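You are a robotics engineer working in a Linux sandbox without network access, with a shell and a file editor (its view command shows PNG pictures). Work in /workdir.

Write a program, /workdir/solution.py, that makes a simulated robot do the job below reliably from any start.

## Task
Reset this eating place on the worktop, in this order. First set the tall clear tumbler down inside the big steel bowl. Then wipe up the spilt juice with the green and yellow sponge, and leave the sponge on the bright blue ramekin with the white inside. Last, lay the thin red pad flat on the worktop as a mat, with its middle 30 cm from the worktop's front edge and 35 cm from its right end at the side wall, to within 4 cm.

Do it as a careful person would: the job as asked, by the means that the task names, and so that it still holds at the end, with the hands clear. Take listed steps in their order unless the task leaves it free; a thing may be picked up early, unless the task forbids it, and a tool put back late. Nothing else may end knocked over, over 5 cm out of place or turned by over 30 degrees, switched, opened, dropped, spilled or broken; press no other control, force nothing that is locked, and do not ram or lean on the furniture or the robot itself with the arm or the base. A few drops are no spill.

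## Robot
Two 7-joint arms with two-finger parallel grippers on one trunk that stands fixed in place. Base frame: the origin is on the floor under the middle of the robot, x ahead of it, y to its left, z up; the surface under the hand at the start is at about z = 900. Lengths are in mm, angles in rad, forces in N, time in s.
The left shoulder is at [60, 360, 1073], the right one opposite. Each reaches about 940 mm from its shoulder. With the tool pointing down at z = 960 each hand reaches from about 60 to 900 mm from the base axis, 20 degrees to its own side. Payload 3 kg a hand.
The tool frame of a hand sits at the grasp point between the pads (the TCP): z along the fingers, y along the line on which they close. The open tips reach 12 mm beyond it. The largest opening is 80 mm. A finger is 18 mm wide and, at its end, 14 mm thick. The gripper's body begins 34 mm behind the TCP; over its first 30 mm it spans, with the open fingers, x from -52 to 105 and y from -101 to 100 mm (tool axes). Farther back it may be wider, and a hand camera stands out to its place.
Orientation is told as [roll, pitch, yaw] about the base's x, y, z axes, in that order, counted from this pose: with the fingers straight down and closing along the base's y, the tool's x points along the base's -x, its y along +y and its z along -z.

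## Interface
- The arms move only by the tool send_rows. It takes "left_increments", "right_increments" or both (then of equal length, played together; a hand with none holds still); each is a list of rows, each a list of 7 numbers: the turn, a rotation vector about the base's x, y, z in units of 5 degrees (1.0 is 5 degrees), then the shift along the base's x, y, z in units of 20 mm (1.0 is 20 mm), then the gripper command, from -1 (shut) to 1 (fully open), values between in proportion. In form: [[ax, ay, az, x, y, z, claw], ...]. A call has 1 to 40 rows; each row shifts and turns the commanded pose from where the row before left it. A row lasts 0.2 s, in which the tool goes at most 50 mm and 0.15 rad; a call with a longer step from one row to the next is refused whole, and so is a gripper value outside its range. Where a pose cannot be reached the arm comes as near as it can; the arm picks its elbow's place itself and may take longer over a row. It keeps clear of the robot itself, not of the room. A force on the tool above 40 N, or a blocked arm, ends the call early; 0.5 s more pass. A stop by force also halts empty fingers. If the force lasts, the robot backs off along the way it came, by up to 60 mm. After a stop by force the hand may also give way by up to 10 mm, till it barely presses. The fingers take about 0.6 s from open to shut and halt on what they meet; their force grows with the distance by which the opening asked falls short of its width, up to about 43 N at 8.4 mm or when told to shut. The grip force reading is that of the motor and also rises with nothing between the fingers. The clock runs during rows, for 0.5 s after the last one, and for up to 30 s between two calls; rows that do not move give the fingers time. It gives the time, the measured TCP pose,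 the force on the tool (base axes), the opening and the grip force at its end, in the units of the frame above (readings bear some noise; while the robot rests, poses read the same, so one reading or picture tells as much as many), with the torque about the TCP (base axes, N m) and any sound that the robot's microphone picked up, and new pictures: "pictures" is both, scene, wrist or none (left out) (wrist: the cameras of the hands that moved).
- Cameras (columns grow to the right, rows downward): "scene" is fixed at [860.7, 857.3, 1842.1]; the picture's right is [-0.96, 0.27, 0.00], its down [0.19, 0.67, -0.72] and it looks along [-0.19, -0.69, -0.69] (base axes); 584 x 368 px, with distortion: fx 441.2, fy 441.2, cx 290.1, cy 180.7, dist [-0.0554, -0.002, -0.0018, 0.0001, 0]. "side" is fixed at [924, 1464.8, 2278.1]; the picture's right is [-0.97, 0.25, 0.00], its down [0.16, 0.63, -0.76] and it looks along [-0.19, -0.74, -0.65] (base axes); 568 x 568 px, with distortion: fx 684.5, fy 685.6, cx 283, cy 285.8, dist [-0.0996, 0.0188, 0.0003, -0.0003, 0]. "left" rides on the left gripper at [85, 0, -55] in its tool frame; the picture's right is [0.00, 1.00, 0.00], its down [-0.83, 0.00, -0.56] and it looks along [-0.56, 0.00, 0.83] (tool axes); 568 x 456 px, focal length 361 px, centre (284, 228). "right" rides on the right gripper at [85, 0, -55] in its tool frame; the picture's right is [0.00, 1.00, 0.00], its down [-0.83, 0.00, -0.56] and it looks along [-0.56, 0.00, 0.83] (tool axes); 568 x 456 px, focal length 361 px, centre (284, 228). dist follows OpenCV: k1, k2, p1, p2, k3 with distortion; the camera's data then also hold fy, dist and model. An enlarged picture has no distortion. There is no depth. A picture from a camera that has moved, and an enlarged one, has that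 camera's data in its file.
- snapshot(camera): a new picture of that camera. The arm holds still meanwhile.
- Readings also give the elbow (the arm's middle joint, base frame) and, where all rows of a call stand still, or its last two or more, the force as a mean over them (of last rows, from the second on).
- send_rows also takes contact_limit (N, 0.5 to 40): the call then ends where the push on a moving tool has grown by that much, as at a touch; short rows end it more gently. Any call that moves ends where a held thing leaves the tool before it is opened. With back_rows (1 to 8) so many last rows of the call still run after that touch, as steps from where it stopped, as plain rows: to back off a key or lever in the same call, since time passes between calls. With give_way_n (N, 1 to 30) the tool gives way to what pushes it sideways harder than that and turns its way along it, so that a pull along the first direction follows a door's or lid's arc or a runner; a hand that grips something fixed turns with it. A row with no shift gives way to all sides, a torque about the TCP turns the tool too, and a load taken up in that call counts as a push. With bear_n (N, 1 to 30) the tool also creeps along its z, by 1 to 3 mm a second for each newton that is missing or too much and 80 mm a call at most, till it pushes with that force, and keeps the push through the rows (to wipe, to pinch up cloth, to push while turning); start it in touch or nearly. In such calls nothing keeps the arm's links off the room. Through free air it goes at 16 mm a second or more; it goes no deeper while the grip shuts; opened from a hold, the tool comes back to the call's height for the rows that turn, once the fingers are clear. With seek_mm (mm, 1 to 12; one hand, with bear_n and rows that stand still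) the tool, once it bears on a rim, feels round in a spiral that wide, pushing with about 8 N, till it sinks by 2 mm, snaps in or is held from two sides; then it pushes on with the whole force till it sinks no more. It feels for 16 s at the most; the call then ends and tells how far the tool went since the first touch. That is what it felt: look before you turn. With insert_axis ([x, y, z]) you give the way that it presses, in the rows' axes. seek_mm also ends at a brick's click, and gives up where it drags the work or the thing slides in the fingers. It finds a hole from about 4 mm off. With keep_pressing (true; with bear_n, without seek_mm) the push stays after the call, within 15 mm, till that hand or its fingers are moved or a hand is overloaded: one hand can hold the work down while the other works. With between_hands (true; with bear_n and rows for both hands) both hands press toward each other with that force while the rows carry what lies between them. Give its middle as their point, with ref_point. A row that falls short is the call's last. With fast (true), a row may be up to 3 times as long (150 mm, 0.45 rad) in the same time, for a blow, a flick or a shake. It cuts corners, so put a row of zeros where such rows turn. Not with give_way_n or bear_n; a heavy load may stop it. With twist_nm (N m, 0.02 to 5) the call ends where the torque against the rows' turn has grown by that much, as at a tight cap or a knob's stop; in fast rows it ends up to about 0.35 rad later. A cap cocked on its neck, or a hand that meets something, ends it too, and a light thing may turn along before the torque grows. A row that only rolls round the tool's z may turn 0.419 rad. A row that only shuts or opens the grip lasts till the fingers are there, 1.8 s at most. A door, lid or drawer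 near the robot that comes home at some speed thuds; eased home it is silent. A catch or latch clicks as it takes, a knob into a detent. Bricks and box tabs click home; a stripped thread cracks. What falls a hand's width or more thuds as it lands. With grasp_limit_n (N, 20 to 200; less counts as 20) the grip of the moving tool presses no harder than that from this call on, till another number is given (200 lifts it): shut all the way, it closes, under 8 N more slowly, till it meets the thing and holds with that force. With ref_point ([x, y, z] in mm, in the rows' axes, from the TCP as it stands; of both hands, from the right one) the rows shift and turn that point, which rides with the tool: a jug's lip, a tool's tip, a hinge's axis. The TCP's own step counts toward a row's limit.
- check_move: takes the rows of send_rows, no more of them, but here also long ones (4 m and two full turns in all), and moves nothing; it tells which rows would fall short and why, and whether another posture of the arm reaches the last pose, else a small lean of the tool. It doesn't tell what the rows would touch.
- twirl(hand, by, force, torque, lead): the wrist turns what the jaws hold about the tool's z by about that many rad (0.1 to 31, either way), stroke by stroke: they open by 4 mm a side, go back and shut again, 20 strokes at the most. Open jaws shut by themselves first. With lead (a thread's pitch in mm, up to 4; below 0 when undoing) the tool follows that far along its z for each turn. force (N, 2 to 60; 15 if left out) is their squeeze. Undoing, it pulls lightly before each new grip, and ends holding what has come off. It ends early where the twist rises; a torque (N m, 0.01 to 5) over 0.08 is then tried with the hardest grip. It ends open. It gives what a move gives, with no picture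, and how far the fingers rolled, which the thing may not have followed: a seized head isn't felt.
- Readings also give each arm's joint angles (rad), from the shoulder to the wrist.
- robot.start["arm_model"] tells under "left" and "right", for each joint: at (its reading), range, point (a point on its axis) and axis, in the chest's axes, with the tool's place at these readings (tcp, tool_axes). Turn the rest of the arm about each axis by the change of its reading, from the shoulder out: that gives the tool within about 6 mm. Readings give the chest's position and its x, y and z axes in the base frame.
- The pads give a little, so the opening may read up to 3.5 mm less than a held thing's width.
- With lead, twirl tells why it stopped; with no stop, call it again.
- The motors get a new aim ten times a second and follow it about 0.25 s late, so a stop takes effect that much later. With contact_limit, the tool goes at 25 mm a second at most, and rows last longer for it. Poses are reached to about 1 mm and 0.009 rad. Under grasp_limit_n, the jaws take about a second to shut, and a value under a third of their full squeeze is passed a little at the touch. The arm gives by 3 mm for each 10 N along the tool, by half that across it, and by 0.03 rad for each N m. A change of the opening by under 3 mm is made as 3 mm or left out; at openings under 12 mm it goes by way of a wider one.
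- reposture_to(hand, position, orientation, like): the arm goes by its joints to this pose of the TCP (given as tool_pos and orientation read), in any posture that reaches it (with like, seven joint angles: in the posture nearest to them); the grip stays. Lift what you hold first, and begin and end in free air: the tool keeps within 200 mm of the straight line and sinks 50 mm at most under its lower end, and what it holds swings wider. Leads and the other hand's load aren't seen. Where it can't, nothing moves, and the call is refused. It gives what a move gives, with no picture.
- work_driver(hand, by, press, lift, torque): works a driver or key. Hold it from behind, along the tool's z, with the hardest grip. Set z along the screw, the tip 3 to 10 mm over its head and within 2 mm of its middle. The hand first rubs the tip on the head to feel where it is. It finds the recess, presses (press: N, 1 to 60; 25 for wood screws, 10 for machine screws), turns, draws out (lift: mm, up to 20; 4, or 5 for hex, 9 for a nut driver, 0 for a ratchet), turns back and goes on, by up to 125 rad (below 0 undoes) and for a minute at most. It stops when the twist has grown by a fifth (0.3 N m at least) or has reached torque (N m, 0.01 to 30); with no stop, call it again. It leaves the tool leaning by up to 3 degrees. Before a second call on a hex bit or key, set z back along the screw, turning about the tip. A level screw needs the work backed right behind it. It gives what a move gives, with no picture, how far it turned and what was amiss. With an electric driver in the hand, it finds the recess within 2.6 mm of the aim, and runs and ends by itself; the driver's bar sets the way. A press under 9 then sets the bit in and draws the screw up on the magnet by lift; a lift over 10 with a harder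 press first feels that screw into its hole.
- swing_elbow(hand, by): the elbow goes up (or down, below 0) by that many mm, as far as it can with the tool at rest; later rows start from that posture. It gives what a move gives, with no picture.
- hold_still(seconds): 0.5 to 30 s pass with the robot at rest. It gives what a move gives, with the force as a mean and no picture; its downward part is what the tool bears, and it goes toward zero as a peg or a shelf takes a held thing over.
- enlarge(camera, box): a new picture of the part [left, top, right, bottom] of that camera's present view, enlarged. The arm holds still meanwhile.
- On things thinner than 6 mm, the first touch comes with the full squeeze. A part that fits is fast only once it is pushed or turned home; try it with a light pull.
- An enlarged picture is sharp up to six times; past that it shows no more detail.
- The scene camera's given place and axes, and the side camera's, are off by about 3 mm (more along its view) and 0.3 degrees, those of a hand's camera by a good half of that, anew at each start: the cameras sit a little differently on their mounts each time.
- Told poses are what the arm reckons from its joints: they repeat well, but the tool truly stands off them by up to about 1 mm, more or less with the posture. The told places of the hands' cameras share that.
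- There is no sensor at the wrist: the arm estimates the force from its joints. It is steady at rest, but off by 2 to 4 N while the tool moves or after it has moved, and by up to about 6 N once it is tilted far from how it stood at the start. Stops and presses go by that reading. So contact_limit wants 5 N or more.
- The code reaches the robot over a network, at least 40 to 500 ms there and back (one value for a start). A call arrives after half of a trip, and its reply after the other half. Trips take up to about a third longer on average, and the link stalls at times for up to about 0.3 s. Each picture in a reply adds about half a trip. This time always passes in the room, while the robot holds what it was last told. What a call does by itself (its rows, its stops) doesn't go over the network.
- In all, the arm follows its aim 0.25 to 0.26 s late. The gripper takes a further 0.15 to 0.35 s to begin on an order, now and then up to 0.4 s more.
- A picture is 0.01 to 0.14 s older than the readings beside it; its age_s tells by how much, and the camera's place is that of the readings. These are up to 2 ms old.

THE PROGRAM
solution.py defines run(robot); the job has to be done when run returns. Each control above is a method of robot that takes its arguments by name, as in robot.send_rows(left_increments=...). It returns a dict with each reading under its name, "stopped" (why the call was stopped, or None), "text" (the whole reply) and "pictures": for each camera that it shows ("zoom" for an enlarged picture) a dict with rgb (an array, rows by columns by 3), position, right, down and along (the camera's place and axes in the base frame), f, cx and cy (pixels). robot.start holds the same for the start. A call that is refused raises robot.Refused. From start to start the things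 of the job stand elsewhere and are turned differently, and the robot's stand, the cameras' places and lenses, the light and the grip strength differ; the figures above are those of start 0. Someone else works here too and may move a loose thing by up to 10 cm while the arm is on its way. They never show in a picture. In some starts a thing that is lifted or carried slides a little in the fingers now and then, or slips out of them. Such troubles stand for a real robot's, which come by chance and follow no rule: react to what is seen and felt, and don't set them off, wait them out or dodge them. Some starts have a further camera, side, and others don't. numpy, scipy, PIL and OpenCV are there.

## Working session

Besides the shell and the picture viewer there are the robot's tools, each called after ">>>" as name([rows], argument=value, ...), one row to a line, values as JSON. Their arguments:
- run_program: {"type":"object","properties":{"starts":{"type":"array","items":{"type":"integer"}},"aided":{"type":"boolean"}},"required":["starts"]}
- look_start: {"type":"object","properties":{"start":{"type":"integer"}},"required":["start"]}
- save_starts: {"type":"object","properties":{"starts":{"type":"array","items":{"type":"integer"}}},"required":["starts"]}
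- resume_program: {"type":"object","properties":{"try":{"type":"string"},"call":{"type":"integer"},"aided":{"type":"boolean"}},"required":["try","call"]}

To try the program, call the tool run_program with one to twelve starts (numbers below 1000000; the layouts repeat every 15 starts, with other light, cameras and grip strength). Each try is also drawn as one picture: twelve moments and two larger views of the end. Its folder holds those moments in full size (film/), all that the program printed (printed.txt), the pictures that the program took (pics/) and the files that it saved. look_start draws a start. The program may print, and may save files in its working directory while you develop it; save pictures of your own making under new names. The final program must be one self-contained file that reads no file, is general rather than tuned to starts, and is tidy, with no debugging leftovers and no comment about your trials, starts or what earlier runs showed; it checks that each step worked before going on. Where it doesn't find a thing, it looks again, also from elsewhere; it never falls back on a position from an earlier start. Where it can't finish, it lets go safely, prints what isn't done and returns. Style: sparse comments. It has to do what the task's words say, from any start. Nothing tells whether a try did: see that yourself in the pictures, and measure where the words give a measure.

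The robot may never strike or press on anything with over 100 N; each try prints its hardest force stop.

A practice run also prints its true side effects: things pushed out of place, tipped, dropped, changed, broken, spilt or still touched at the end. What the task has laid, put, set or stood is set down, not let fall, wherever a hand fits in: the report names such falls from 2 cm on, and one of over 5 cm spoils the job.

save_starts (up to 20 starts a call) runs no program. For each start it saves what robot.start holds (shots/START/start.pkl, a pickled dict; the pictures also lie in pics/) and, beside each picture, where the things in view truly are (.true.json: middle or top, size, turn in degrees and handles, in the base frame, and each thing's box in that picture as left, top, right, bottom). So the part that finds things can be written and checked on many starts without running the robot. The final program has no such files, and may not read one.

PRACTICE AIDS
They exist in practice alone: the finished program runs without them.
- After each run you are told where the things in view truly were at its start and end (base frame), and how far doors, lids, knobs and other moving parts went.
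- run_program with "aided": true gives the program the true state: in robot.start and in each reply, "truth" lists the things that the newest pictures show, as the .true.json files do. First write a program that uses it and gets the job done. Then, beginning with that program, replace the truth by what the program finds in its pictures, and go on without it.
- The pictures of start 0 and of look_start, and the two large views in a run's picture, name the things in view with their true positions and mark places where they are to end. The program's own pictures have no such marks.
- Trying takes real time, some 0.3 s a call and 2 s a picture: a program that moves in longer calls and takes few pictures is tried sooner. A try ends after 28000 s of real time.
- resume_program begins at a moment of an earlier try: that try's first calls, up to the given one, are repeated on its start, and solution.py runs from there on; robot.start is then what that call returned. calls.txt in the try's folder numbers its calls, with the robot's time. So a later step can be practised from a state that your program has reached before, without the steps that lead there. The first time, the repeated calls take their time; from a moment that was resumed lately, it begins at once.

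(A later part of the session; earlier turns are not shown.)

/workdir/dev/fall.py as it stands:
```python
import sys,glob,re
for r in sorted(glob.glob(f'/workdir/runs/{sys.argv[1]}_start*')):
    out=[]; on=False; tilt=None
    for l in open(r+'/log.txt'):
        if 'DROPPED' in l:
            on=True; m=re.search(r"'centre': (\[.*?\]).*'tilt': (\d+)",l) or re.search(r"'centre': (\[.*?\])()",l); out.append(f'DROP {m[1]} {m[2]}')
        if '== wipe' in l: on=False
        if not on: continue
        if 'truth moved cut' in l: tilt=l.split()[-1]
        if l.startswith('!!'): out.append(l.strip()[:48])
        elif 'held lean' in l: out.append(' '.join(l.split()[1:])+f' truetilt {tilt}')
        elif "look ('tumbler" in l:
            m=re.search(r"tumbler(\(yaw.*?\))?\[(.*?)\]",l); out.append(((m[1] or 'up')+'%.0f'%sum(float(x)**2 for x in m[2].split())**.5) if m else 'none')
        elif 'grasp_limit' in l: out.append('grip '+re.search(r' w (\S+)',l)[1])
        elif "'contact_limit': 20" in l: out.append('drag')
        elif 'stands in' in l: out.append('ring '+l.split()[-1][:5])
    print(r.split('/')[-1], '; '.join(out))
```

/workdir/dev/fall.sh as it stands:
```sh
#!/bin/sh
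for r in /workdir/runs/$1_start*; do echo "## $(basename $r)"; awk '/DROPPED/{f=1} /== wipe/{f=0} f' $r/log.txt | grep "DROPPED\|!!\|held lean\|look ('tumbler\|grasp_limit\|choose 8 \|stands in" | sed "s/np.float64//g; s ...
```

```bash
cd /workdir && python3 dev/fall.py 036 | cut -c1-420; grep -B9 -A6 '!! the arm fell' runs/036_start167/log.txt | grep -v "picture" | sed 's/np.float64//g' | cut -c1-200; echo; grep -B16 '!! stopped' runs/036_start173/log.txt | grep -v "picture\|check" | sed 's/np.float64//g; s/ el \[.*q3 [-0-9.]*//' | cut -c1-170 | tail -11; for s in 169 177; do grep -A1 "contact_limit': 15" runs/036_start$s/log.txt | sed 's/ el \[.*q3 [-0-9.]*//' | cut -c1-150; done; grep -h "elbow min" runs/03[3-6]*/log.txt | sort -k4 -n | head -5
```

```text
036_start167 DROP [971.0, -159.0, 932.0] 87; (yaw 34)2; (yaw 32)3; grip 59.2; (yaw 20)2; (yaw 20)2; grip 58.0; (yaw 22)3; (yaw 20)2; grip 69.3; lean 69 hand 50 truetilt 19; lean 70 hand 69 truetilt 3; !! the arm fell short; lean 67 hand 69 truetilt 3; up3; up3; up1; grip 67.6; ring 0.104
036_start169 DROP [918.0, -167.0, 932.0] 87; (yaw 52)1; (yaw 52)2; grip 57.8; (yaw 54)2; (yaw 54)3; grip 58.4; (yaw 54)1; (yaw 54)2; grip 68.8; lean -14 hand -40 truetilt 24; lean -12 hand -14 truetilt 3; up2; up3; up4; grip 68.4; ring 0.099
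036_start173 DROP [847.0, -303.0, 932.0] 87; (yaw 322)2; (yaw 322)2; grip 58.9; (yaw 324)2; (yaw 324)3; grip 68.6; !! stopped in row 4 (right hand): the held thing; (yaw 324)2; (yaw 326)2; grip 68.6; lean 51 hand 50 truetilt 2; up0; up2; up4; grip 69.0; ring 0.086
036_start177 DROP [891.0, -237.0, 932.0] 87; (yaw 294)3; none; (yaw 294)1; grip 60.8; (yaw 22)256; none; none; none; (yaw 300)2; (yaw 300)1; grip 68.6; lean -4 hand -30 truetilt 19; lean -11 hand -4 truetilt 8; lean -3 hand -10 truetilt 2; up2; up2; up2; grip 68.9; ring 0.092
036_start178 DROP [936.0, -346.0, 932.0] 87; (yaw 332)1; (yaw 332)2; grip 57.7; (yaw 330)2; (yaw 332)3; grip 67.1; lean 65 hand 60 truetilt 4; up1; up1; up4; grip 67.3; ring 0.104
036_start182 DROP [806.0, -248.0, 959.0] 0; up3; up5; up2; grip 68.8; ring 0.092
      held lean 69 hand 50
 95 check 5 every row is in reach
      choose 100 ((6.0), array([ 786.5, -218.7, 1004.4,   67.7,   13.2,  191. ]), 80.0, None, 'gap', (46.6)) 0.0s
 96 t=225.6 r rows 9 {} [786.4, -218.4, 1074.2] [   1.   69. -169.] F [1.2, 3.1, 1.2] w 69.0 gf 30.5 el [270.1, -311.1, 1319.0] q3 -0.098  
      truth moved cut glass tumbler [777.0, -218.0, 1028.0] -> [792.0, -214.0, 1026.0] tilt 3
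      held lean 70 hand 69
 98 t=227.6 r rows 3 {} [787.4, -219.5, 1055.6] [  -1.   69. -170.] F [1.7, 2.6, 0.8] w 69.0 gf 30.6 el [278.9, -319.0, 1311.1] q3 0.003  
      truth moved cut glass tumbler [792.0, -214.0, 1026.0] -> [792.0, -215.0, 1007.0] tilt 3
!! the arm fell short
 99 still F [2.2, 2.5, 0.9] M [-0.29, 0.06, 0.13] w 69.0 gf 30.5
100 t=230.6 r rows 5 {} [786.8, -218.9, 1144.9] [  -1.   69. -170.] F [1.7, 2.3, 0.3] w 69.0 gf 30.2 el [238.0, -325.1, 1344.9] q3 -0.019  
      truth moved cut glass tumbler [792.0, -215.0, 1007.0] -> [791.0, -214.0, 1097.0] tilt 3
== tumbler
101 check 2 right hand would fall short: row 2 (row 2: joint 6 at its end (1 is at the shoulder); short by 52.0 mm and 0.0 rad; another posture of the arm reaches the last pose)
102 check 5 right hand would fall short: row 5 (row 5: joint 6 at its end (1 is at the shoulder); short by 39.0 mm and 0.0 rad; another posture of the arm reaches the last pose)

 64 t=144.1 repo right [766.7, -347.7, 1112.3] 
      look ('tumbler',) ramekin[-1.3 -0.6] pad[ 2.7 -0.4] sponge[1.9 0.5] tumbler(yaw 324)[0.5 3. ] 10.6s
 66 t=157.7 r rows 9 {} [783.2, -330.5, 993.7] [  0. -12. 144.] F [4.0, 0.2, 0.2] w 79.8 gf 0.0  
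 67 t=158.8 repo right [783.0, -330.5, 994.0] 
 68 t=159.9 r rows 1 {} [779.7, -328.2, 982.3] [  0. -12. 144.] F [4.1, 1.3, 2.3] w 79.8 gf 0.1  
 69 t=163.0 r rows 12 {'contact_limit': 7} [773.2, -323.9, 937.8] [  0. -11. 144.] F [3.7, 2.0, 1.4] w 79.8 gf 0.1  
 70 t=164.8 r rows 1 {'grasp_limit_n': 30} [773.2, -324.2, 937.7] [  0. -11. 144.] F [4.4, 2.2, 1.3] w 68.6 gf 29.1  
 71 still F [4.3, 2.2, 1.3] M [-0.21, 0.34, 0.12] w 68.6 gf 28.9
 72 t=168.2 r rows 4 {} [773.9, -324.7, 976.7] [  0. -11. 144.] F [-0.8, 2.1, 12.1] w 32.2 gf 3.6 stopped in row 4 (right hand): the held thing left the tool; the command
      truth moved cut glass tumbler [737.0, -299.0, 931.0] -> [740.0, -301.0, 931.0] tilt 87
!! stopped in row 4 (right hand): the held thing left the tool; the commanded pose is now the measured one
 50 t=108.0 r rows 40 {'contact_limit': 15} [740.6, -234.4, 932.1] [ -0. -30.  52.] F [0.4, -0.2, -2.0] w 57.8 gf 27.0  
      truth moved cut glass tumbler [920.0, -167.0, 932.0] -> [768.0, -199.0, 932.0] tilt 87
 51 t=109.8 r rows 6 {'contact_limit': 15} [718.1, -239.2, 931.9] [  0. -30.  52.] F [1.0, 0.9, -1.9] w 57.8 gf 27.1  
      truth moved cut glass tumbler [768.0, -199.0, 932.0] -> [745.0, -204.0, 932.0] tilt 87
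--
 65 t=150.4 r rows 15 {'contact_limit': 15} [658.1, -222.9, 933.4] [  0. -12.  54.] F [0.6, -0.2, -3.9] w 58.4 gf 27.1  
      truth moved cut glass tumbler [743.0, -201.0, 931.0] -> [685.0, -185.0, 935.0] tilt 87
 62 t=131.2 r rows 40 {'contact_limit': 15} [718.6, -221.4, 934.9] [  0.  30. 134.] F [1.6, 1.9, -4.7] w 60.2 gf 24.6  
      truth moved cut glass tumbler [899.0, -237.0, 931.0] -> [745.0, -262.0, 936.0] tilt 87
 63 t=133.0 r rows 6 {'contact_limit': 15} [694.6, -224.5, 935.7] [  0.  30. 134.] F [1.9, 1.7, -4.7] w 60.2 gf 24.2  
      truth moved cut glass tumbler [745.0, -262.0, 936.0] -> [722.0, -265.0, 937.0] tilt 87
```

```bash
cd /workdir && cat dev/build.sh && sh dev/build.sh && wc -l solution.py && awk 'length>120{print FILENAME": "FNR}' solution.py; cat dev/p0_head.py dev/p1_see.py
```

```text
#!/bin/sh
cd /workdir
cat dev/p[0-9]_*.py > solution.py
[ "$1" = log ] && cat dev/z_log.py >> solution.py
python3 -c "import ast;ast.parse(open('solution.py').read())" && wc -l solution.py
1184 solution.py
1184 solution.py
"""Reset an eating place: tumbler into the bowl, wipe the juice, sponge onto the ramekin, pad to its place.

Lengths are in mm, angles in degrees. A hand's pose is [x, y, z, lean_x, lean_y, yaw]: the lean is the
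level direction in which the fingers point, times their angle from straight down.
"""
import heapq
from contextlib import suppress
from functools import cache, cached_property, partial
from itertools import dropwhile, pairwise, product
from typing import NamedTuple

import cv2
import numpy as np
from scipy import ndimage
from scipy.spatial import KDTree
from scipy.spatial.transform import Rotation

TOP = 900.0
MAT_FROM_FRONT, MAT_FROM_WALL = 300.0, 350.0

# Round things, as radii at heights over the foot.
TUMBLER = np.array([[27.0, 0], [34.5, 118]])
RAMEKIN = np.array([[42.0, 0], [44.5, 46]])
BOWL = np.array([[48.0, 0], [72, 20], [92, 50], [105, 85], [110.5, 106]])
ROUND = {"tumbler": TUMBLER, "ramekin": RAMEKIN, "bowl": BOWL}
UPRIGHT = np.eye(3)
TAPER = 3.6
BOWL_FLOOR = 4.0
RIM = TOP + RAMEKIN[-1, 1]
GLASS, LYING_GLASS = np.array([70.0, 70, 118]), np.array([118.0, 66, 66])
SPONGE = np.array([90.0, 60, 32])
PAD = np.array([150.0, 100, 9])

SHOULDER = np.array([60.0, -360, 1073])
REACH = 708.0
OPEN, SPONGE_OPENING, DRAG_OPENING = 80.0, 34.0, 20.0
TIPS_OVER_FOOT, UNDER_RIM = 12.5, 15.0
CRUISE = TOP + 245
CLUTTER_TOP = TOP + 58
FEW_DROPS = 12
CAMERA = np.array([85.0, 0, -55])
SIGHTS = np.array([[-0.454, 0, 0.891], [-0.26, 0, 0.966], [-0.213, -0.449, 0.868]])
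LEFT_PARK = np.array([380.0, 430, 1330, 0, 0, -45])
SURVEY = np.array([[520.0, -260, 1340, -15, 0, 0], [540, -20, 1320, -10, 0, 0], [600, -330, 1260, 0, 0, 0],
                   [430, -340, 1300, -12, 0, 0], [600, -160, 1340, 0, 0, 90], [560, 30, 1300, 0, 0, 0]])


class Setback(Exception):
    pass


class Slab(NamedTuple):
    """A box that lies level: its middle, the bearing of its length, its size and the height of its foot."""
    xy: np.ndarray
    yaw: float
    size: np.ndarray
    foot: float = TOP

    def local(self, points):
        d = np.asarray(points)[..., :2] - self.xy
        return np.stack([d @ unit(self.yaw), d @ unit(self.yaw + 90)], -1)

    def solid(self):
        a, b, c = self.size
        points = box_points((-a / 2, a / 2), (-b / 2, b / 2), (self.foot, self.foot + c))
        return at_height(self.xy + points[:, :2] @ unit(self.yaw + np.array([0, 90])), points[:, 2])

    def corners(self):
        signs = np.array([[1, 1], [1, -1], [-1, -1], [-1, 1]])
        return self.xy + signs * self.size[:2] / 2 @ np.array([unit(self.yaw), unit(self.yaw + 90)])


class Worktop(NamedTuple):
    """The front edge and the side wall, as inward normals and offsets."""
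    normals: np.ndarray
    offsets: np.ndarray

    def inset(self, points):
        return np.asarray(points)[..., :2] @ self.normals.T - self.offsets

    def place(self, from_front, from_wall):
        return np.linalg.solve(self.normals, self.offsets + [from_front, from_wall])


def unit(angle):
    return np.stack([np.cos(np.radians(angle)), np.sin(np.radians(angle))], -1)


def bearing(v):
    return np.degrees(np.arctan2(v[..., 1], v[..., 0]))


def length(v):
    return np.linalg.norm(v, axis=-1)


def at_height(xy, z):
    xy = np.asarray(xy, float)
    return np.concatenate([xy, np.broadcast_to(z, xy.shape[:-1])[..., None]], -1)


def middle_of(thing):
    return thing.xy if isinstance(thing, Slab) else np.atleast_2d(thing).mean(0)


def grid(low, high, step):
    xs, ys = (np.arange(a, b + step / 2, step) for a, b in zip(low, high))
    return np.stack(np.meshgrid(xs, ys, indexing="ij"), -1)


# ---------------------------------------------------------------- seeing

class View:
    """A picture with its camera. Colours are log ratios to green, counted from the worktop's colour."""

    def __init__(self, picture, white=None, hidden=()):
        self.place = np.array(picture["position"], float)
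        self.axes = np.array([picture[k] for k in ("right", "down", "along")], float)
        self.focal = np.array([picture["f"], picture.get("fy", picture["f"])])
        self.centre = np.array([picture["cx"], picture["cy"]])
        rgb = np.ascontiguousarray(picture["rgb"])
        self.shape = rgb.shape[:2]
        if picture.get("dist") is not None:
            lens = np.diag([*self.focal, 1.0])
            lens[:2, 2] = self.centre
            rgb = cv2.undistort(rgb, lens, np.array(picture["dist"], float))
        log = np.log(cv2.GaussianBlur(rgb.astype(np.float32), (0, 0), 0.9) + 10)
        self.light = np.log(cv2.GaussianBlur(rgb.mean(2, dtype=np.float32), (0, 0), 0.9) + 25)
        colour = log[..., ::2] - log[..., 1:2]
        if white is None:
            white = np.median(colour[self.light > np.median(self.light)], axis=0)
        self.white = white
        self.warm, self.cold = np.moveaxis(colour - white, 2, 0)
        self.free = np.ones(self.shape, np.float32)
        for solid in hidden:
            cv2.fillConvexPoly(self.free, cv2.convexHull(self.pixels(solid).round().astype(np.int32)), 0)
        self.free = cv2.erode(self.free, np.ones((11, 11)))

    def pixels(self, points):
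        d = (points - self.place) @ self.axes.T
        return self.centre + self.focal * d[..., :2] / np.maximum(d[..., 2:], 1)

    def on_plane(self, pixels, z):
        ray = at_height((pixels - self.centre) / self.focal, 1.0) @ self.axes
        return self.place[:2] + ray[..., :2] * (z - self.place[2]) / np.minimum(ray[..., 2:], -0.01)

    def sample(self, image, pixels):
        flat = pixels.reshape(-1, pixels.shape[-2], 2).astype(np.float32)
        image = image.astype(np.float32, copy=False)
        parts = [cv2.remap(image, flat[i:i + 30000], None, cv2.INTER_LINEAR) for i in range(0, len(flat), 30000)]
        return np.concatenate(parts).reshape(pixels.shape[:-1] + image.shape[2:])

    def sees(self, points):
        return self.sample(self.free, self.pixels(points)) > 0.99

    def blobs(self, mask, least=40):
        labels = ndimage.label(ndimage.binary_opening(mask) & (self.free > 0))[0]
        large = 1 + np.flatnonzero(np.bincount(labels.ravel())[1:] >= least)
        return sorted((np.argwhere(labels == k)[:, ::-1] for k in large), key=len, reverse=True)

    @cached_property
    def red(self):
        return (self.warm > 0.42) & (self.cold > -0.15)

    @cached_property
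    def green(self):
        return (self.warm < -0.18) & (self.cold < 0.02)

    @cached_property
    def yellow(self):
        return (self.cold < -0.38) & (self.warm > -0.18)

    @cached_property
    def blue(self):
        return self.cold - self.warm > 0.45

    @cached_property
    def opaque(self):
        coloured = (np.hypot(self.warm, self.cold) > 0.3) & ~self.juice
        return (coloured | (self.light < np.median(self.light) - 0.45)) * self.free

    @cached_property
    def juice(self):
        return (self.warm > 0.1) & (self.warm < 0.35) & (self.cold < -0.12) & (self.cold > -0.45)

    @cached_property
    def edges(self):
        """The direction of the brightness slope as a doubled angle, so that faint edges count as strong ones do."""
        gx, gy = (cv2.Sobel(self.light, cv2.CV_32F, *order) for order in ((1, 0), (0, 1)))
        power = gx * gx + gy * gy
        field = np.dstack([gx * gx - gy * gy, 2 * gx * gy])
        field *= (self.free / (power + 2 * np.median(power) + 1e-5))[..., None]
        return {blur: cv2.GaussianBlur(field, (0, 0), blur) for blur in (1.0, 2.0)}


def outline(view, feet, profile, count, frame=UPRIGHT):
    """Points on the rim, foot and sides of round things whose axis is the frame's last, and their directions."""
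    (r0, _), (r1, height) = profile[0], profile[-1]
    angles = np.arange(count) * 360 / count
    round_about = at_height(unit(angles + 90), 0.0)
    camera = (view.place - feet) @ frame.T
    cone = r0 + (r1 - r0) * camera[:, 2] / height
    spread = np.degrees(np.arccos(np.clip(cone / np.maximum(length(camera[:, :2]), 1), -1, 1)))
    out = unit(bearing(camera)[:, None] + spread[:, None] * np.resize([1, -1], count))
    up = np.linspace(0.1, 0.95, count)
    parts = {"rim": (at_height(r1 * unit(angles), height), round_about),
             "foot": (at_height(r0 * unit(angles), 2.0), round_about),
             "side": (at_height((r0 + (r1 - r0) * up)[:, None] * out, height * up),
                      at_height((r1 - r0) / height * out, 1.0))}
    return {name: (feet[:, None] + at @ frame, along @ frame) for name, (at, along) in parts.items()}, spread > 25


def edge_match(view, blur, points, directions):
    pixels = view.pixels(points)
    along = view.pixels(points + directions) - pixels
    du, dv = np.moveaxis(along / np.maximum(length(along), 1e-6)[..., None], -1, 0)
    seen = view.sample(view.edges[blur], pixels)
    return seen[..., 0] * (dv * dv - du * du) - seen[..., 1] * 2 * du * dv


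def search(score, low, high, step, keep=6):
    """The best place in a box by score(places, blur), coarse to fine, and its score."""
    places = grid(low, high, step)
    coarse = score(places.reshape(-1, 2), 2.0).reshape(places.shape[:2])
    peaks = coarse == ndimage.maximum_filter(coarse, 7)
    best, best_score = None, -np.inf
    for xy in places[peaks][np.argsort(-coarse[peaks])[:keep]]:
        for span, fine in ((1.5 * step, step / 4), (step / 3, step / 12)):
            near = grid(xy - span, xy + span, fine).reshape(-1, 2)
            scores = score(near, 1.0)
            xy = near[scores.argmax()]
        if scores.max() > best_score:
            best, best_score = xy, scores.max()
    return best, best_score


def mean_seen(view, points, values, least=0.5):
    """The mean over the points in view, marked down where fewer than the least part of them are."""
    seen = view.sees(points)
    return (values * seen).sum(1) / np.maximum(seen.sum(1), least * seen.shape[1])


def glass_match(view, feet, blur, frame=UPRIGHT):
    """How well the edges fit a tumbler, marked down where the worktop under it does not show through."""
    parts, has_sides = outline(view, feet, TUMBLER, int(72 / blur), frame)
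    match = {name: mean_seen(view, part[0], edge_match(view, blur, *part), 0.7) for name, part in parts.items()}
    each = np.array([match["rim"], match["foot"], np.where(has_sides, match["side"], match["rim"])])
    sides = parts["side"][0]
    base = parts["foot"][0] if frame is UPRIGHT else 0.75 * sides + 0.25 * np.roll(sides, 1, axis=1)
    return (each.mean(0) + each.min(0) - view.sample(view.opaque, view.pixels(base)).mean(1)) / 2


def fit_lying(view, low, high):
    """A tumbler on its side, as a slab whose bearing runs from foot to mouth, and its score."""
    def fit(yaw, *box):
        frame = Rotation.from_euler("yz", [90 - TAPER, yaw], degrees=True).as_matrix().T
        foot = at_height(-GLASS[2] / 2 * unit(yaw), TOP + TUMBLER[0, 0])
        xy, score = search(lambda xy, blur: glass_match(view, foot + at_height(xy, 0.0), blur, frame), *box, keep=2)
        return Slab(xy, yaw, LYING_GLASS), score

    rough = sorted((fit(yaw, low, high, 6.0) for yaw in range(0, 360, 12)), key=lambda f: -f[1])[:4]
    fine = (fit(slab.yaw + turn, slab.xy - 4, slab.xy + 4, 4.0) for slab, _ in rough for turn in range(-6, 7, 2))
    return max(fine, key=lambda f: f[1])


def find_tumbler(view, worktop, ramekin, may_lie):
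    """Where the tumbler stands or, as a slab, how it lies."""
    def score(xy, blur):
        return glass_match(view, at_height(xy, TOP), blur) - (ramekin is not None and length(xy - ramekin) < 72)

    low, high = worktop.place(20, 40), worktop.place(620, 620)
    xy, standing = search(score, low, high, 4.0)
    slab, lying = fit_lying(view, low, high) if may_lie and standing < 0.5 else (None, 0)
    if lying > max(standing, 0.27):
        return slab
    return xy if standing > 0.33 else None


def held_lean(view, pose):
    """The angle between the fingers and the tumbler that they hold by its rim."""
    x, y, z = tool_axes(pose).T

    def score(lean):
        axis = unit(lean) @ [-z, x]
        feet = pose[:3] + box_points((-3, 3), (0, 0), (1, 7), step=4) @ [x, y, z] - (GLASS[2] - UNDER_RIM) * axis
        return glass_match(view, np.concatenate([feet - 4 * axis, feet, feet + 4 * axis]), 1.0,
                           np.array([np.cross(y, axis), y, axis])).max()

    return max(range(-70, 91), key=score)


def glass_ring(view, bowl):
    """How clearly a tumbler's rim shows, from close above, as a pale ring in the bowl's smooth shading."""
    radius, height = TUMBLER[-1]
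    ring = unit(np.arange(0, 360, 5))
    places = grid(bowl - 24, bowl + 24, 1.0).reshape(-1, 1, 2)
    rings = (at_height(places + (radius + out) * ring, TOP + BOWL_FLOOR + height) for out in (-1.5, 2, 5.5))
    rim, near, far = (view.sample(view.light, view.pixels(points)) for points in rings)
    return np.median(rim - near - np.abs(near - far), axis=1).max()


def fit_bowl(view):
    steel = ((view.cold > 0.04) & (np.abs(view.warm) < 0.15)) * view.free
    radius, height = BOWL[-1]
    angles = np.arange(0, 360, 5)

    def score(xy, blur):
        rim, inside = (at_height(xy[:, None] + r * unit(angles), TOP + height - 2) for r in (radius - 1, radius - 20))
        match = mean_seen(view, rim, edge_match(view, blur, rim, at_height(unit(angles + 90), 0.0)))
        return match * (0.5 + 0.5 * mean_seen(view, inside, view.sample(steel, view.pixels(inside))))

    return search(score, [380, -200], [860, 460], 4.0)


def find_bowl(view):
    xy, score = fit_bowl(view)
    return xy if score > 0.5 else None


def fit_ramekin(view):
    """The ramekin, by its rim, the blue outside that faces the camera and the pale mouth."""
    radius, height = RAMEKIN[-1]
    blue = view.blue * view.free

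    def score(xy, blur):
        soft = cv2.GaussianBlur(blue, (0, 0), 2 * blur)
        to_camera = bearing(view.place[:2] - xy)[:, None]
        out = unit(to_camera + np.tile(np.linspace(-55, 55, 12), 4))
        wall = at_height(xy[:, None] + (radius - 1) * out, TOP + np.repeat([8, 18, 28, 38], 12))
        ring = unit(np.arange(0, 360, 10))
        mouth = at_height(xy[:, None] + (radius - 9) * ring, TOP + height)
        apron = at_height(xy[:, None] + (radius + 6) * out[:, :12], TOP)
        wall, mouth, apron = (view.sample(soft, view.pixels(p)).mean(1) for p in (wall, mouth, apron))
        rim = outline(view, at_height(xy, TOP), RAMEKIN, 48)[0]["rim"]
        return (wall - mouth - apron + mean_seen(view, rim[0], edge_match(view, blur, *rim), 0.6)) / 2

    found = []
    for blob in view.blobs(view.blue)[:3]:
        guess = np.median(view.on_plane(blob, TOP + height / 2), axis=0)
        found.append(search(score, guess - 70, guess + 70, 4.0, keep=2))
    return max(found, key=lambda f: f[1], default=(None, 0.0))


def find_ramekin(view):
    xy, score = fit_ramekin(view)
    return xy if score > 0.38 else None


def find_clutter(view, near):
    """Points of the yellow utensils that reach up to the ramekin's rim."""
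    by_sponge = ndimage.binary_dilation(view.green, iterations=3)
    blobs = view.blobs(view.yellow & (view.cold < -0.6))
    blobs = [blob for blob in blobs if not by_sponge[blob[:, 1], blob[:, 0]].any()]
    points = view.on_plane(np.concatenate([np.empty((0, 2)), *blobs]), CLUTTER_TOP)
    return 4 * np.round(points[length(points - near) < 180] / 4)


def fit_rectangle(view, blob, z):
    points = view.on_plane(blob, z).astype(np.float32)
    middle, size, yaw = cv2.minAreaRect(points)
    if size[0] < size[1]:
        size, yaw = size[::-1], yaw + 90
    return np.array(middle), yaw, np.array(size)


def find_pad(view):
    for blob in view.blobs(view.red, 200):
        xy, yaw, size = fit_rectangle(view, blob, TOP + PAD[2] - 2)
        pad = Slab(xy, yaw, PAD)
        if np.abs(size - PAD[:2]).max() < 14 and view.sees(at_height(pad.corners(), TOP + PAD[2])).sum() >= 3:
            return pad
    return None


def wet_map(view, low, high):
    """A grid of places on the worktop, and which of them have the juice's colour."""
    places = grid(low, high, 2.0)
    fringe = ndimage.binary_dilation(view.red | view.green | view.blue | (view.cold < -0.6), iterations=5)
    wet = view.sample(view.juice * view.free * ~fringe, view.pixels(at_height(places, TOP))) > 0.5
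    return places, ndimage.binary_opening(wet, np.ones((2, 2)))


def find_spill(view, worktop):
    places, wet = wet_map(view, worktop.place(10, 10), worktop.place(520, 680))
    labels = ndimage.label(wet)[0]
    largest = labels == 1 + np.bincount(labels.ravel(), minlength=2)[1:].argmax()
    with_margin = at_height(places[ndimage.binary_dilation(largest, iterations=3)], TOP)
    return places[largest] if largest.sum() > 150 and view.sees(with_margin).all() else None


def find_line(view, inward, offsets, span, contrast):
    """The innermost strong line on the worktop, as its normal's bearing and its offset along that normal."""
    angles = inward + np.arange(-6, 6.1, 0.5)
    scores = []
    for angle in angles:
        points = at_height(offsets[:, None, None] * unit(angle) + span[:, None] * unit(angle + 90), TOP)
        seen = ndimage.minimum_filter1d(view.sees(points), 17, axis=0, mode="constant")
        strength = np.tanh(contrast(view.sample(view.light, view.pixels(points))))
        scores.append((strength * seen).sum(1) / np.maximum(seen.sum(1), len(span) / 2))
    scores = np.array(scores)
    best = scores.max(0)
    lines = np.flatnonzero((best == ndimage.maximum_filter1d(best, 25)) & (best > max(0.5, 0.75 * best.max())))
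    return (angles[scores[:, lines[-1]].argmax()], offsets[lines[-1]]) if len(lines) else None


def find_worktop(view):
    def step(light):
        return (np.roll(light, -2, 0) - np.roll(light, 2, 0)) / 0.25

    def crease(light):
        return (np.minimum(np.roll(light, -8, 0), np.roll(light, 8, 0)) - light) / 0.1

    front = find_line(view, 0, np.arange(250, 700, 2.0), np.arange(-480, 0, 6.0), step)
    wall = front and find_line(view, 90, np.arange(-850, -400, 2.0), -front[1] - np.arange(20, 420, 6.0), crease)
    return wall and Worktop(unit(np.array([front[0], wall[0]])), np.array([front[1], wall[1]]))


def find_sponge(view, ramekin):
    """The sponge by its upper layer, green or yellow, on the ramekin or on the worktop."""
    for (mask, thick), foot in product(((view.green, 6), (view.yellow, 26)), (RIM, TOP)):
        for blob in view.blobs(mask, 150):
            z = foot + SPONGE[2] - thick / 2
            xy, yaw, size = fit_rectangle(view, blob, z)
            sponge = Slab(xy, yaw, SPONGE, foot)
            sides = thick * np.abs(sponge.local(view.place)) / (view.place[2] - z)
            borne = foot == TOP or ramekin is not None and length(xy - ramekin) < 40
            if borne and np.abs(size - sides - SPONGE[:2] - 2).max() < 6:
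                return sponge
    return None
```

```bash
cd /workdir && cat dev/p2_arm.py
```

```text
# ---------------------------------------------------------------- the arm

def tool_axes(pose):
    lean = Rotation.from_rotvec([pose[4], -pose[3], 0], degrees=True)
    return (lean * Rotation.from_euler("z", pose[5], degrees=True)).as_matrix() @ np.diag([-1.0, 1, -1])


def in_room(pose, points):
    return pose[:3] + points @ tool_axes(pose).T


def shifted(pose, shift):
    return pose + np.pad(np.asarray(shift, float), (0, 3))


def backed(pose, distance):
    return shifted(pose, -distance * tool_axes(pose)[:, 2])


def easy_yaw(xy):
    """The yaw at which the wrist is in the middle of its turn when the hand is over xy."""
    return bearing(xy - SHOULDER[:2]) + 45


def wound(yaw, near):
    """The same yaw, counted within half a turn of another."""
    return near + (yaw - near + 180) % 360 - 180


def stretch(pose):
    """The distance from shoulder to wrist."""
    along = tool_axes(pose)[:, 2]
    flange = pose[:3] - 207 * along - SHOULDER
    aside = flange - along * (flange @ along)
    return length(flange - 88 * aside / length(aside))


def cramp(pose):
    """By how much the wrist is so near the shoulder that the elbow may swing out."""
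    return max(0, 450 - length(backed(pose, 207)[:2] - SHOULDER[:2]))


def in_reach(pose):
    return stretch(pose) < REACH and abs(pose[5] - easy_yaw(pose[:2])) < 150


def drawn_in(pose):
    while stretch(pose) > REACH - 5:
        pose = shifted(pose, at_height(-5 * unit(bearing(pose[:2] - SHOULDER[:2])), 0.0))
    return pose


def steps(start, way, step, turn):
    """The way, cut into steps no longer than these."""
    poses = []
    for a, b in pairwise([start, *way]):
        count = int(max(length((b - a)[:3]) / step, (length((b - a)[3:5]) + abs(b[5] - a[5])) / turn)) + 1
        poses.extend(np.linspace(a, b, count + 1)[1:])
    return poses


def box_points(*sides, step=10):
    return np.array(list(product(*(np.linspace(a, b, int(abs(b - a) / step) + 2) for a, b in sides))))


@cache
def finger_parts(opening):
    """The two fingertips and then the two links behind them, in the tool's frame."""
    half = opening / 2
    tips = [box_points((-9, 9), (side * half, side * (half + 14)), (-7, 12), step=6) for side in (1, -1)]
    return tips + [box_points((-10, 10), (side * half, side * (half + 26)), (-34, -7)) for side in (1, -1)]


@cache
def hand_body():
    wrist = [at_height(r * unit(np.arange(0, 360, 20)), z) for r, z in ((90, -110), (90, -150), (60, -200), (60, -260))]
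    return np.concatenate([box_points((-20, 20), (-102, 102), (-34, -70), step=18),
                           box_points((-30, 30), (-102, 102), (-70, -112), step=25),
                           box_points((-52, -25), (-16, 16), (-45, -80), step=18),
                           box_points((76, 111), (-13, 13), (-48, -83), step=18), *wrist])


class Arm:
    def __init__(self, robot, side):
        self.robot, self.side = robot, side
        self.shoulder = SHOULDER * [1, 1 if side == "right" else -1, 1]
        self.opening = OPEN
        self.white = View(robot.start["pictures"][side]).white
        self.note(robot.start)

    def note(self, reply):
        turn = Rotation.from_euler("xyz", reply[f"{self.side}_orientation"])
        along = turn.apply([0, 0, -1])
        lean = np.degrees(np.arctan2(length(along[:2]), -along[2])) * unit(bearing(along))
        yaw = bearing((Rotation.from_rotvec([-lean[1], lean[0], 0], degrees=True) * turn).apply([1, 0, 0]))
        place = reply[f"{self.side}_tool_pos"]
        self.joints = reply[f"{self.side}_joint angles"]
        self.pose = np.array([*place, *lean, wound(yaw, bearing(place - self.shoulder) - np.degrees(self.joints[6]))])
        self.reading = {"position": place, "orientation": reply[f"{self.side}_orientation"]}
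        self.width = reply[f"{self.side}_gripper_width"]
        self.squeeze = reply[f"{self.side}_finger_force"]

    def rows(self, way, step, turn):
        poses = [self.pose, *steps(self.pose, way, step, turn)]
        turns = Rotation.from_matrix([tool_axes(b) @ tool_axes(a).T for a, b in pairwise(poses)])
        claw = np.full(len(turns), 2 * self.opening / OPEN - 1)
        return np.column_stack([turns.as_rotvec(degrees=True) / 5, np.diff(poses, axis=0)[:, :3] / 20, claw]).tolist()

    def can_follow(self, way):
        reply = self.robot.check_move(**{f"{self.side}_increments": self.rows(way, 120, 30)})
        return not any("fall short" in key for key in reply)

    def send(self, rows, **options):
        """Plays the rows and tells why they were stopped, if they were."""
        for first in range(0, len(rows), 40):
            part = {f"{self.side}_increments": rows[first:first + 40]}
            reply = self.robot.send_rows(**part, pictures="none", **options)
            self.note(reply)
            if reply["stopped"]:
                return reply["stopped"]
        return None

    def move(self, *way, step=40, **options):
        poses, count = steps(self.pose, way, step, 7.5), 36 if options else 9
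        for first in range(0, len(poses), count):
            part = poses[first:first + count]
            stopped = self.send(self.rows(part, step + 2, 8), **options)
            if stopped or length((self.pose - part[-1])[:3]) > 15:
                raise Setback(stopped or "the arm fell short")
            if not options and self.pose[2] > TOP + 50 and abs(self.joints[2]) > 0.2:
                self.raise_elbow()

    def raise_elbow(self):
        """Untwists the upper arm, which brings the elbow over the line from shoulder to wrist and off the wall."""
        heading = np.radians(bearing(backed(self.pose, 207)[:3] - self.shoulder))
        like = [float(heading), self.joints[1], 0.0, *self.joints[3:]]
        with suppress(self.robot.Refused):
            self.note(self.robot.reposture_to(hand=self.side, like=like, **self.reading))

    def feel(self, goal, force=5):
        """Goes slowly towards the goal and tells whether it touched something on the way."""
        stopped = self.send(self.rows([goal], 4, 2), contact_limit=force)
        if stopped and "left the tool" in stopped:
            raise Setback(stopped)
        return stopped is not None

    def grip(self, opening, **options):
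        self.opening = opening
        self.send([[0, 0, 0, 0, 0, 0, 2 * opening / OPEN - 1]], **options)

    def pause(self):
        self.note(self.robot.hold_still(seconds=0.5))

    def view(self, load=None):
        reply = self.robot.snapshot(camera=self.side)
        solids = finger_parts(round(self.width)) + ([] if load is None else [load])
        return View(reply["pictures"][self.side], self.white, [in_room(self.pose, solid) for solid in solids])
```

```bash
cd /workdir && sed -n 1,330p dev/p3_job.py
```

```text
# ---------------------------------------------------------------- planning

class Hold(NamedTuple):
    """How a thing sits in the hand: the grasp point's place along it and over its foot, the hand's lean and skew."""
    size: np.ndarray
    offset: float
    height: float
    lean: float
    skew: float = 0.0

    def pose(self, xy, foot, yaw):
        own_yaw = wound(yaw + self.skew, easy_yaw(xy))
        return np.array([*(xy + self.offset * unit(yaw)), foot + self.height, *(-self.lean * unit(own_yaw)), own_yaw])

    def slab(self, pose):
        yaw = pose[5] - self.skew
        return Slab(pose[:2] - self.offset * unit(yaw), yaw, self.size, pose[2] - self.height)

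    def solid(self):
        """Points of the thing in the tool's frame."""
        pose = self.pose(np.zeros(2), 0.0, 0.0)
        a, b, c = self.size
        return (box_points((-a / 2, a / 2), (-b / 2, b / 2), (0, c)) - pose[:3]) @ tool_axes(pose)

    def sight(self):
        """A line of sight of the hand's camera that passes the thing."""
        rays = self.solid() - CAMERA
        rays /= length(rays)[:, None]
        return next((sight for sight in SIGHTS if (rays @ sight).max() < np.cos(np.radians(10))), SIGHTS[-1])


class Option(NamedTuple):
    cost: float
    poses: list
    opening: float
    hold: Hold = None


def tumbler_hold(lean):
    up, back = 4 * unit(lean)
    return Hold(GLASS, back, GLASS[2] - UNDER_RIM + up, lean)


def standing_grasps(xy):
    for lean, turn in product((35, 45, 55), (0, 20, -20, -40, -60)):
        hold = tumbler_hold(lean)
        grasp = hold.pose(xy, TOP, bearing(xy - SHOULDER[:2]) + 180 + turn)
        yield Option(lean / 3 + abs(turn) / 5, [backed(grasp, 70), grasp], OPEN, hold)


def lying_grasps(slab):
    """Grasps of a tumbler on its side, each with the hold that is likely once its foot has sagged in the lift."""
    for lean in (-35, -45, -55, -65, 55, 65, 75, 85):
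        side = np.sign(lean)
        tipped = Hold(slab.size, GLASS[2] / 2 - UNDER_RIM, 33.5, lean - side * (90 - TAPER), 90 + 90 * side)
        grasp = backed(tipped.pose(slab.xy, TOP, slab.yaw), 5)
        hover = drawn_in(sighting(grasp, at_height(slab.xy, TOP + 30), 280 * SIGHTS[0]))
        yield Option(abs(abs(lean) - 45) / 3, [hover, backed(grasp, 70), grasp], OPEN, tumbler_hold(lean - 25 * side))


def drag_holds(size):
    """Cost, opening and hold for sliding a thing: a lying tumbler is gripped at its foot, others are pressed on."""
    if size is LYING_GLASS:
        for lean, skew in product((12, 30, 50, -12, -30), (0, 20, -20)):
            yield abs(skew) / 3, OPEN, Hold(size, UNDER_RIM - size[0] / 2, 31.0, lean, skew + 180 * (lean > 0))
    else:
        for offset, lean, skew in product((0, 1 / 6, -1 / 6), (12, 22, 35, 50), range(0, 360, 30)):
            yield 20 * abs(offset), DRAG_OPENING, Hold(size, offset * size[0], size[2] + tip_depth(lean), lean, skew)


def moved(before, now, by=10):
    if isinstance(now, Slab) != isinstance(before, Slab) or length(middle_of(now) - middle_of(before)) > by:
        return True
    if not isinstance(now, Slab):
        return False
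    period = 360 if now.size is LYING_GLASS else 180
    return abs((now.yaw - before.yaw + period / 2) % period - period / 2) > 6


def tip_depth(lean):
    """How far the fingertips reach under the grasp point."""
    return unit(abs(lean)) @ [12, 9]


def gap_to(out, over):
    return np.where((out > 0) & (over > 0), np.hypot(out, over), np.maximum(out, over)).min(initial=np.inf)


def gap_to_round(points, xy, profile):
    up = points[:, 2] - TOP
    return gap_to(length(points[:, :2] - xy) - np.interp(up, profile[:, 1], profile[:, 0]), up - profile[-1, 1])


def gap_to_slab(points, slab):
    return gap_to((np.abs(slab.local(points)) - slab.size[:2] / 2).max(1), points[:, 2] - slab.foot - slab.size[2])


def sighting(pose, target, sight):
    """The pose, shifted till the hand's camera has the target at the end of this line of sight."""
    return shifted(pose, target - in_room(pose, CAMERA + sight))


def vantage(target, yaw, sight):
    """A pose to look from, leant as little as will do for the wrist to be neither too far out nor too near."""
    outward = unit(bearing(target[:2] - SHOULDER[:2]))
    yaw = np.clip(yaw, easy_yaw(target[:2]) - 120, easy_yaw(target[:2]) + 120)
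    for lean in sorted(range(-24, 60, 6), key=abs):
        pose = sighting(np.array([*target, *(lean * outward), yaw]), target, sight)
        if stretch(pose) < REACH - 5 and not cramp(pose):
            break
    return drawn_in(pose)


def lanes(points, yaw):
    """A to-and-fro path for the sponge's middle that takes it over all the points."""
    frame = np.array([unit(yaw), unit(yaw + 90)])
    along, across = (points @ frame.T).T
    inset = min(8, np.ptp(across) / 2)
    path = []
    for k, lane in enumerate(np.linspace(across.min() + inset, across.max() - inset, int(np.ptp(across) / 28) + 1)):
        near = along[np.abs(across - lane) < max(25, np.abs(across - lane).min() + 1)]
        middle, half = (near.min() + near.max()) / 2, max(np.ptp(near) / 2, 30)
        path += [(middle + end * half, lane) for end in (-1, 1)[::(-1) ** k]]
    return np.array(path) @ frame


# ---------------------------------------------------------------- the job

class Job:
    def __init__(self, robot):
        self.robot = robot
        self.arm, self.left_arm = Arm(robot, "right"), Arm(robot, "left")
        self.known = {}
        self.alarms = []
        self.clutter = np.empty((0, 2))
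        self.held = None
        self.latest = None
        self.had_setback = False

    def look(self, *also):
        """Takes a picture, notes the things in it and gives their names."""
        sponge_held = self.holds(SPONGE)
        view = self.latest = self.arm.view(self.held.solid() if sponge_held else None)
        found = {"bowl": find_bowl(view), "ramekin": find_ramekin(view), "pad": find_pad(view)}
        ramekin = self.known.get("ramekin") if found["ramekin"] is None else found["ramekin"]
        if not sponge_held:
            found["sponge"] = find_sponge(view, ramekin)
        if "worktop" in also:
            found["worktop"] = find_worktop(view)
        if "tumbler" in also:
            found["tumbler"] = find_tumbler(view, self.known["worktop"], ramekin, may_lie=self.had_setback)
        if "spill" in also:
            found["spill"] = find_spill(view, self.known["worktop"])
        if found["ramekin"] is not None and not self.held:
            self.clutter = np.unique(np.concatenate([self.clutter, find_clutter(view, ramekin)]), axis=0)
        found = {name: thing for name, thing in found.items() if thing is not None}
        self.known.update(found)
        return found.keys()

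    def viewpoints(self, name):
        last = self.known.get(name)
        if last is not None and name != "worktop":
            target = at_height(middle_of(last), TOP + 50)
            outward = bearing(target[:2] - SHOULDER[:2])
            sight = self.held.sight() if self.held else SIGHTS[0]
            yield self.off_wall(vantage(target, self.arm.pose[5], 330 * sight))
            yield self.off_wall(vantage(target, outward + 30, 420 * sight))
        yield from SURVEY

    def seek(self, name):
        for pose in self.viewpoints(name):
            self.travel(pose)
            if name in self.look(name):
                return self.known[name]
        raise Setback(f"the {name} is nowhere to be seen")

    def approach(self, name, plan):
        """Goes to the plan's first pose and looks there, until the thing is found where the plan had it."""
        for _ in range(5):
            before = self.known[name]
            option = plan(before)
            self.travel(option.poses[0])
            seen = name in self.look(name)
            now = self.known[name] if seen else self.seek(name)
            if not moved(before, now):
                if not seen:
                    self.travel(option.poses[0])
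                change = at_height(middle_of(now) - middle_of(before), 0.0)
                return option._replace(poses=[shifted(pose, change) for pose in option.poses])
        raise Setback(f"the {name} does not stay in sight")

    def confirm(self, name, find):
        """Checks with the other cameras that a thing which the hand's load hides has not been moved."""
        for view in (self.left_arm.view(), View(self.robot.snapshot(camera="scene")["pictures"]["scene"])):
            xy = find(view)
            if xy is not None and all(length(xy - place) > 22 for place in [self.known[name], *self.alarms]):
                self.alarms.append(xy)
                self.known[name] = xy
                raise Setback(f"the {name} has been moved")

    def holds(self, size):
        return self.held is not None and self.held.size is size

    def gap(self, points, ignore=()):
        """How near the points come to the wall and the known things; what yields harmlessly counts as farther off."""
        gaps = [self.known["worktop"].inset(points)[:, 1].min()]
        for name, thing in self.known.items():
            if isinstance(thing, Slab) and name not in ignore:
                gaps.append(gap_to_slab(points, thing) + 12)
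            elif name in ROUND and name not in ignore:
                gaps.append(gap_to_round(points, thing, ROUND[name]))
        if len(self.clutter):
            out = KDTree(self.clutter).query(points[:, :2], distance_upper_bound=40)[0]
            gaps.append(max(gap_to(out, points[:, 2] - CLUTTER_TOP), -1) + 8)
        return min(gaps)

    def clearance(self, option, ignore):
        first, *way = option.poses
        places = np.array([first, *steps(first, way, 22, 360)])[:, :3]
        turn = tool_axes(option.poses[-1]).T
        body = hand_body() @ turn
        rest = np.concatenate([*finger_parts(option.opening), *([self.held.solid()] if self.held else [])]) @ turn
        points = (places[:, None] + np.concatenate([body, rest])).reshape(-1, 3)
        return min(self.gap(points, ignore), places[:, 2].min() + body[:, 2].min() - TOP + 2)

    def choose(self, options, ignore=()):
        """The cheapest option that the arm can follow, or None. A narrow clearance and a cramped arm cost extra."""
        queue = [(option.cost, k, False, option) for k, option in enumerate(options)]
        heapq.heapify(queue)
        checks = 0
        while queue and checks < 15:
            cost, k, rated, option = heapq.heappop(queue)
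            if rated:
                checks += 1
                if self.arm.can_follow(self.way_to(option.poses[0]) + option.poses[1:]):
                    return option
            elif all(map(in_reach, option.poses)) and (gap := self.clearance(option, ignore)) > 6:
                extra = max(0, 25 - gap) + max(map(cramp, option.poses)) / 8
                heapq.heappush(queue, (cost + extra, k, True, option))
        return None

    def must_choose(self, options, ignore=()):
        option = self.choose(options, ignore)
        if option is None:
            raise Setback("there is no clear way for the hand")
        return option

    def way_to(self, goal):
        here = self.arm.pose
        if length(goal[:2] - here[:2]) < 20 and np.abs(goal - here)[3:].max() < 8:
            return [goal]
        rises = ((here, 40), (here, CRUISE), (goal, CRUISE))
        up, *high = (drawn_in(shifted(pose, [0, 0, np.clip(CRUISE - pose[2], 0, most)])) for pose, most in rises)
        return [up, *(drawn_in(self.off_wall(pose)) for pose in steps(up, high, 85, 22)), goal]

    def off_wall(self, pose):
        if (worktop := self.known.get("worktop")) is None:
            return pose
        lack = 30 - worktop.inset(in_room(pose, hand_body()))[:, 1].min()
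        return shifted(pose, at_height(max(lack, 0) * worktop.normals[1], 0.0))

    def travel(self, goal):
        self.arm.move(*self.way_to(goal), step=30 if self.held else 45)

    def lower(self, rest, beyond):
        """Feels the way down to a pose, and past it by so much, and tells how far over it the hand stopped."""
        self.arm.move(shifted(rest, [0, 0, 22]), step=20)
        for force in (5, 8):
            if not self.arm.feel(shifted(rest, [0, 0, -beyond]), force) or self.arm.pose[2] < rest[2] + 4:
                break
        return self.arm.pose[2] - rest[2]

    def still_held(self):
        self.arm.pause()
        if self.holds(SPONGE):
            return self.arm.squeeze > 2.5
        return self.held is not None and 63 < self.arm.width < 75

    def lift(self, hold):
        self.held = hold
        self.arm.pause()
        self.arm.move(shifted(self.arm.pose, [0, 0, 30]), step=10)
        if not self.still_held():
            raise Setback("the hand came up empty")

    def release(self):
        tumbler, self.held = self.holds(GLASS), None
        self.arm.grip(OPEN)
        self.arm.move(drawn_in(backed(self.arm.pose, 70) if tumbler else shifted(self.arm.pose, [0, 0, 60])), step=15)

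    def free_place(self, name):
        """A way to set the held thing on a free, dry part of the worktop, its length pointing at the shoulder."""
        middle = self.known["worktop"].place(220, 330)
        options = []
        for xy, turn in product(grid(middle - 120, middle + 120, 60).reshape(-1, 2), (0, 180, 150, 30)):
            rest = self.held.pose(xy, TOP, bearing(xy - SHOULDER[:2]) + turn)
            cost = length(xy - middle) / 20 + 5 * (turn % 180 > 0) + abs(rest[5] - self.arm.pose[5]) / 60
            wet = length(self.known["spill"] - xy).min() < 60
            options.append(Option(cost + 20 * wet, [shifted(rest, [0, 0, 70]), rest], OPEN))
        return self.must_choose(options, ignore=[name])

    def set_aside(self):
        """Sets down what the hand holds. A tumbler may have swung in the fingers and is first brought upright."""
        name = "sponge" if self.holds(SPONGE) else "tumbler"
        for looks_left in reversed(range(4)):
            hover, rest = self.free_place(name).poses
            self.travel(hover)
            if name == "sponge" or not looks_left:
                break
            lean = held_lean(self.arm.view(), self.arm.pose)
            if abs(lean - self.held.lean) < 7:
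                break
            self.held = tumbler_hold(lean)
        self.lower(rest, 8)
        self.known[name] = self.held.slab(rest) if name == "sponge" else self.held.slab(rest).xy
        self.release()

    def drag_plan(self, name, slab, aims):
        least = min(4, self.gap(slab.solid(), ignore=[name]) - 1)
        options = []
        for cost, aim in aims:
            gap = min(self.gap(slab._replace(xy=xy).solid(), ignore=[name]) for xy in np.linspace(slab.xy, aim, 6)[1:])
            if gap < least or self.known["worktop"].inset(aim)[0] < 45:
                continue
            for effort, opening, hold in drag_holds(slab.size):
                start, end = (hold.pose(xy, TOP, slab.yaw) for xy in (slab.xy, aim))
                end[5] = start[5]
                hover = drawn_in(sighting(start, at_height(slab.xy, TOP), 260 * SIGHTS[0]))
```

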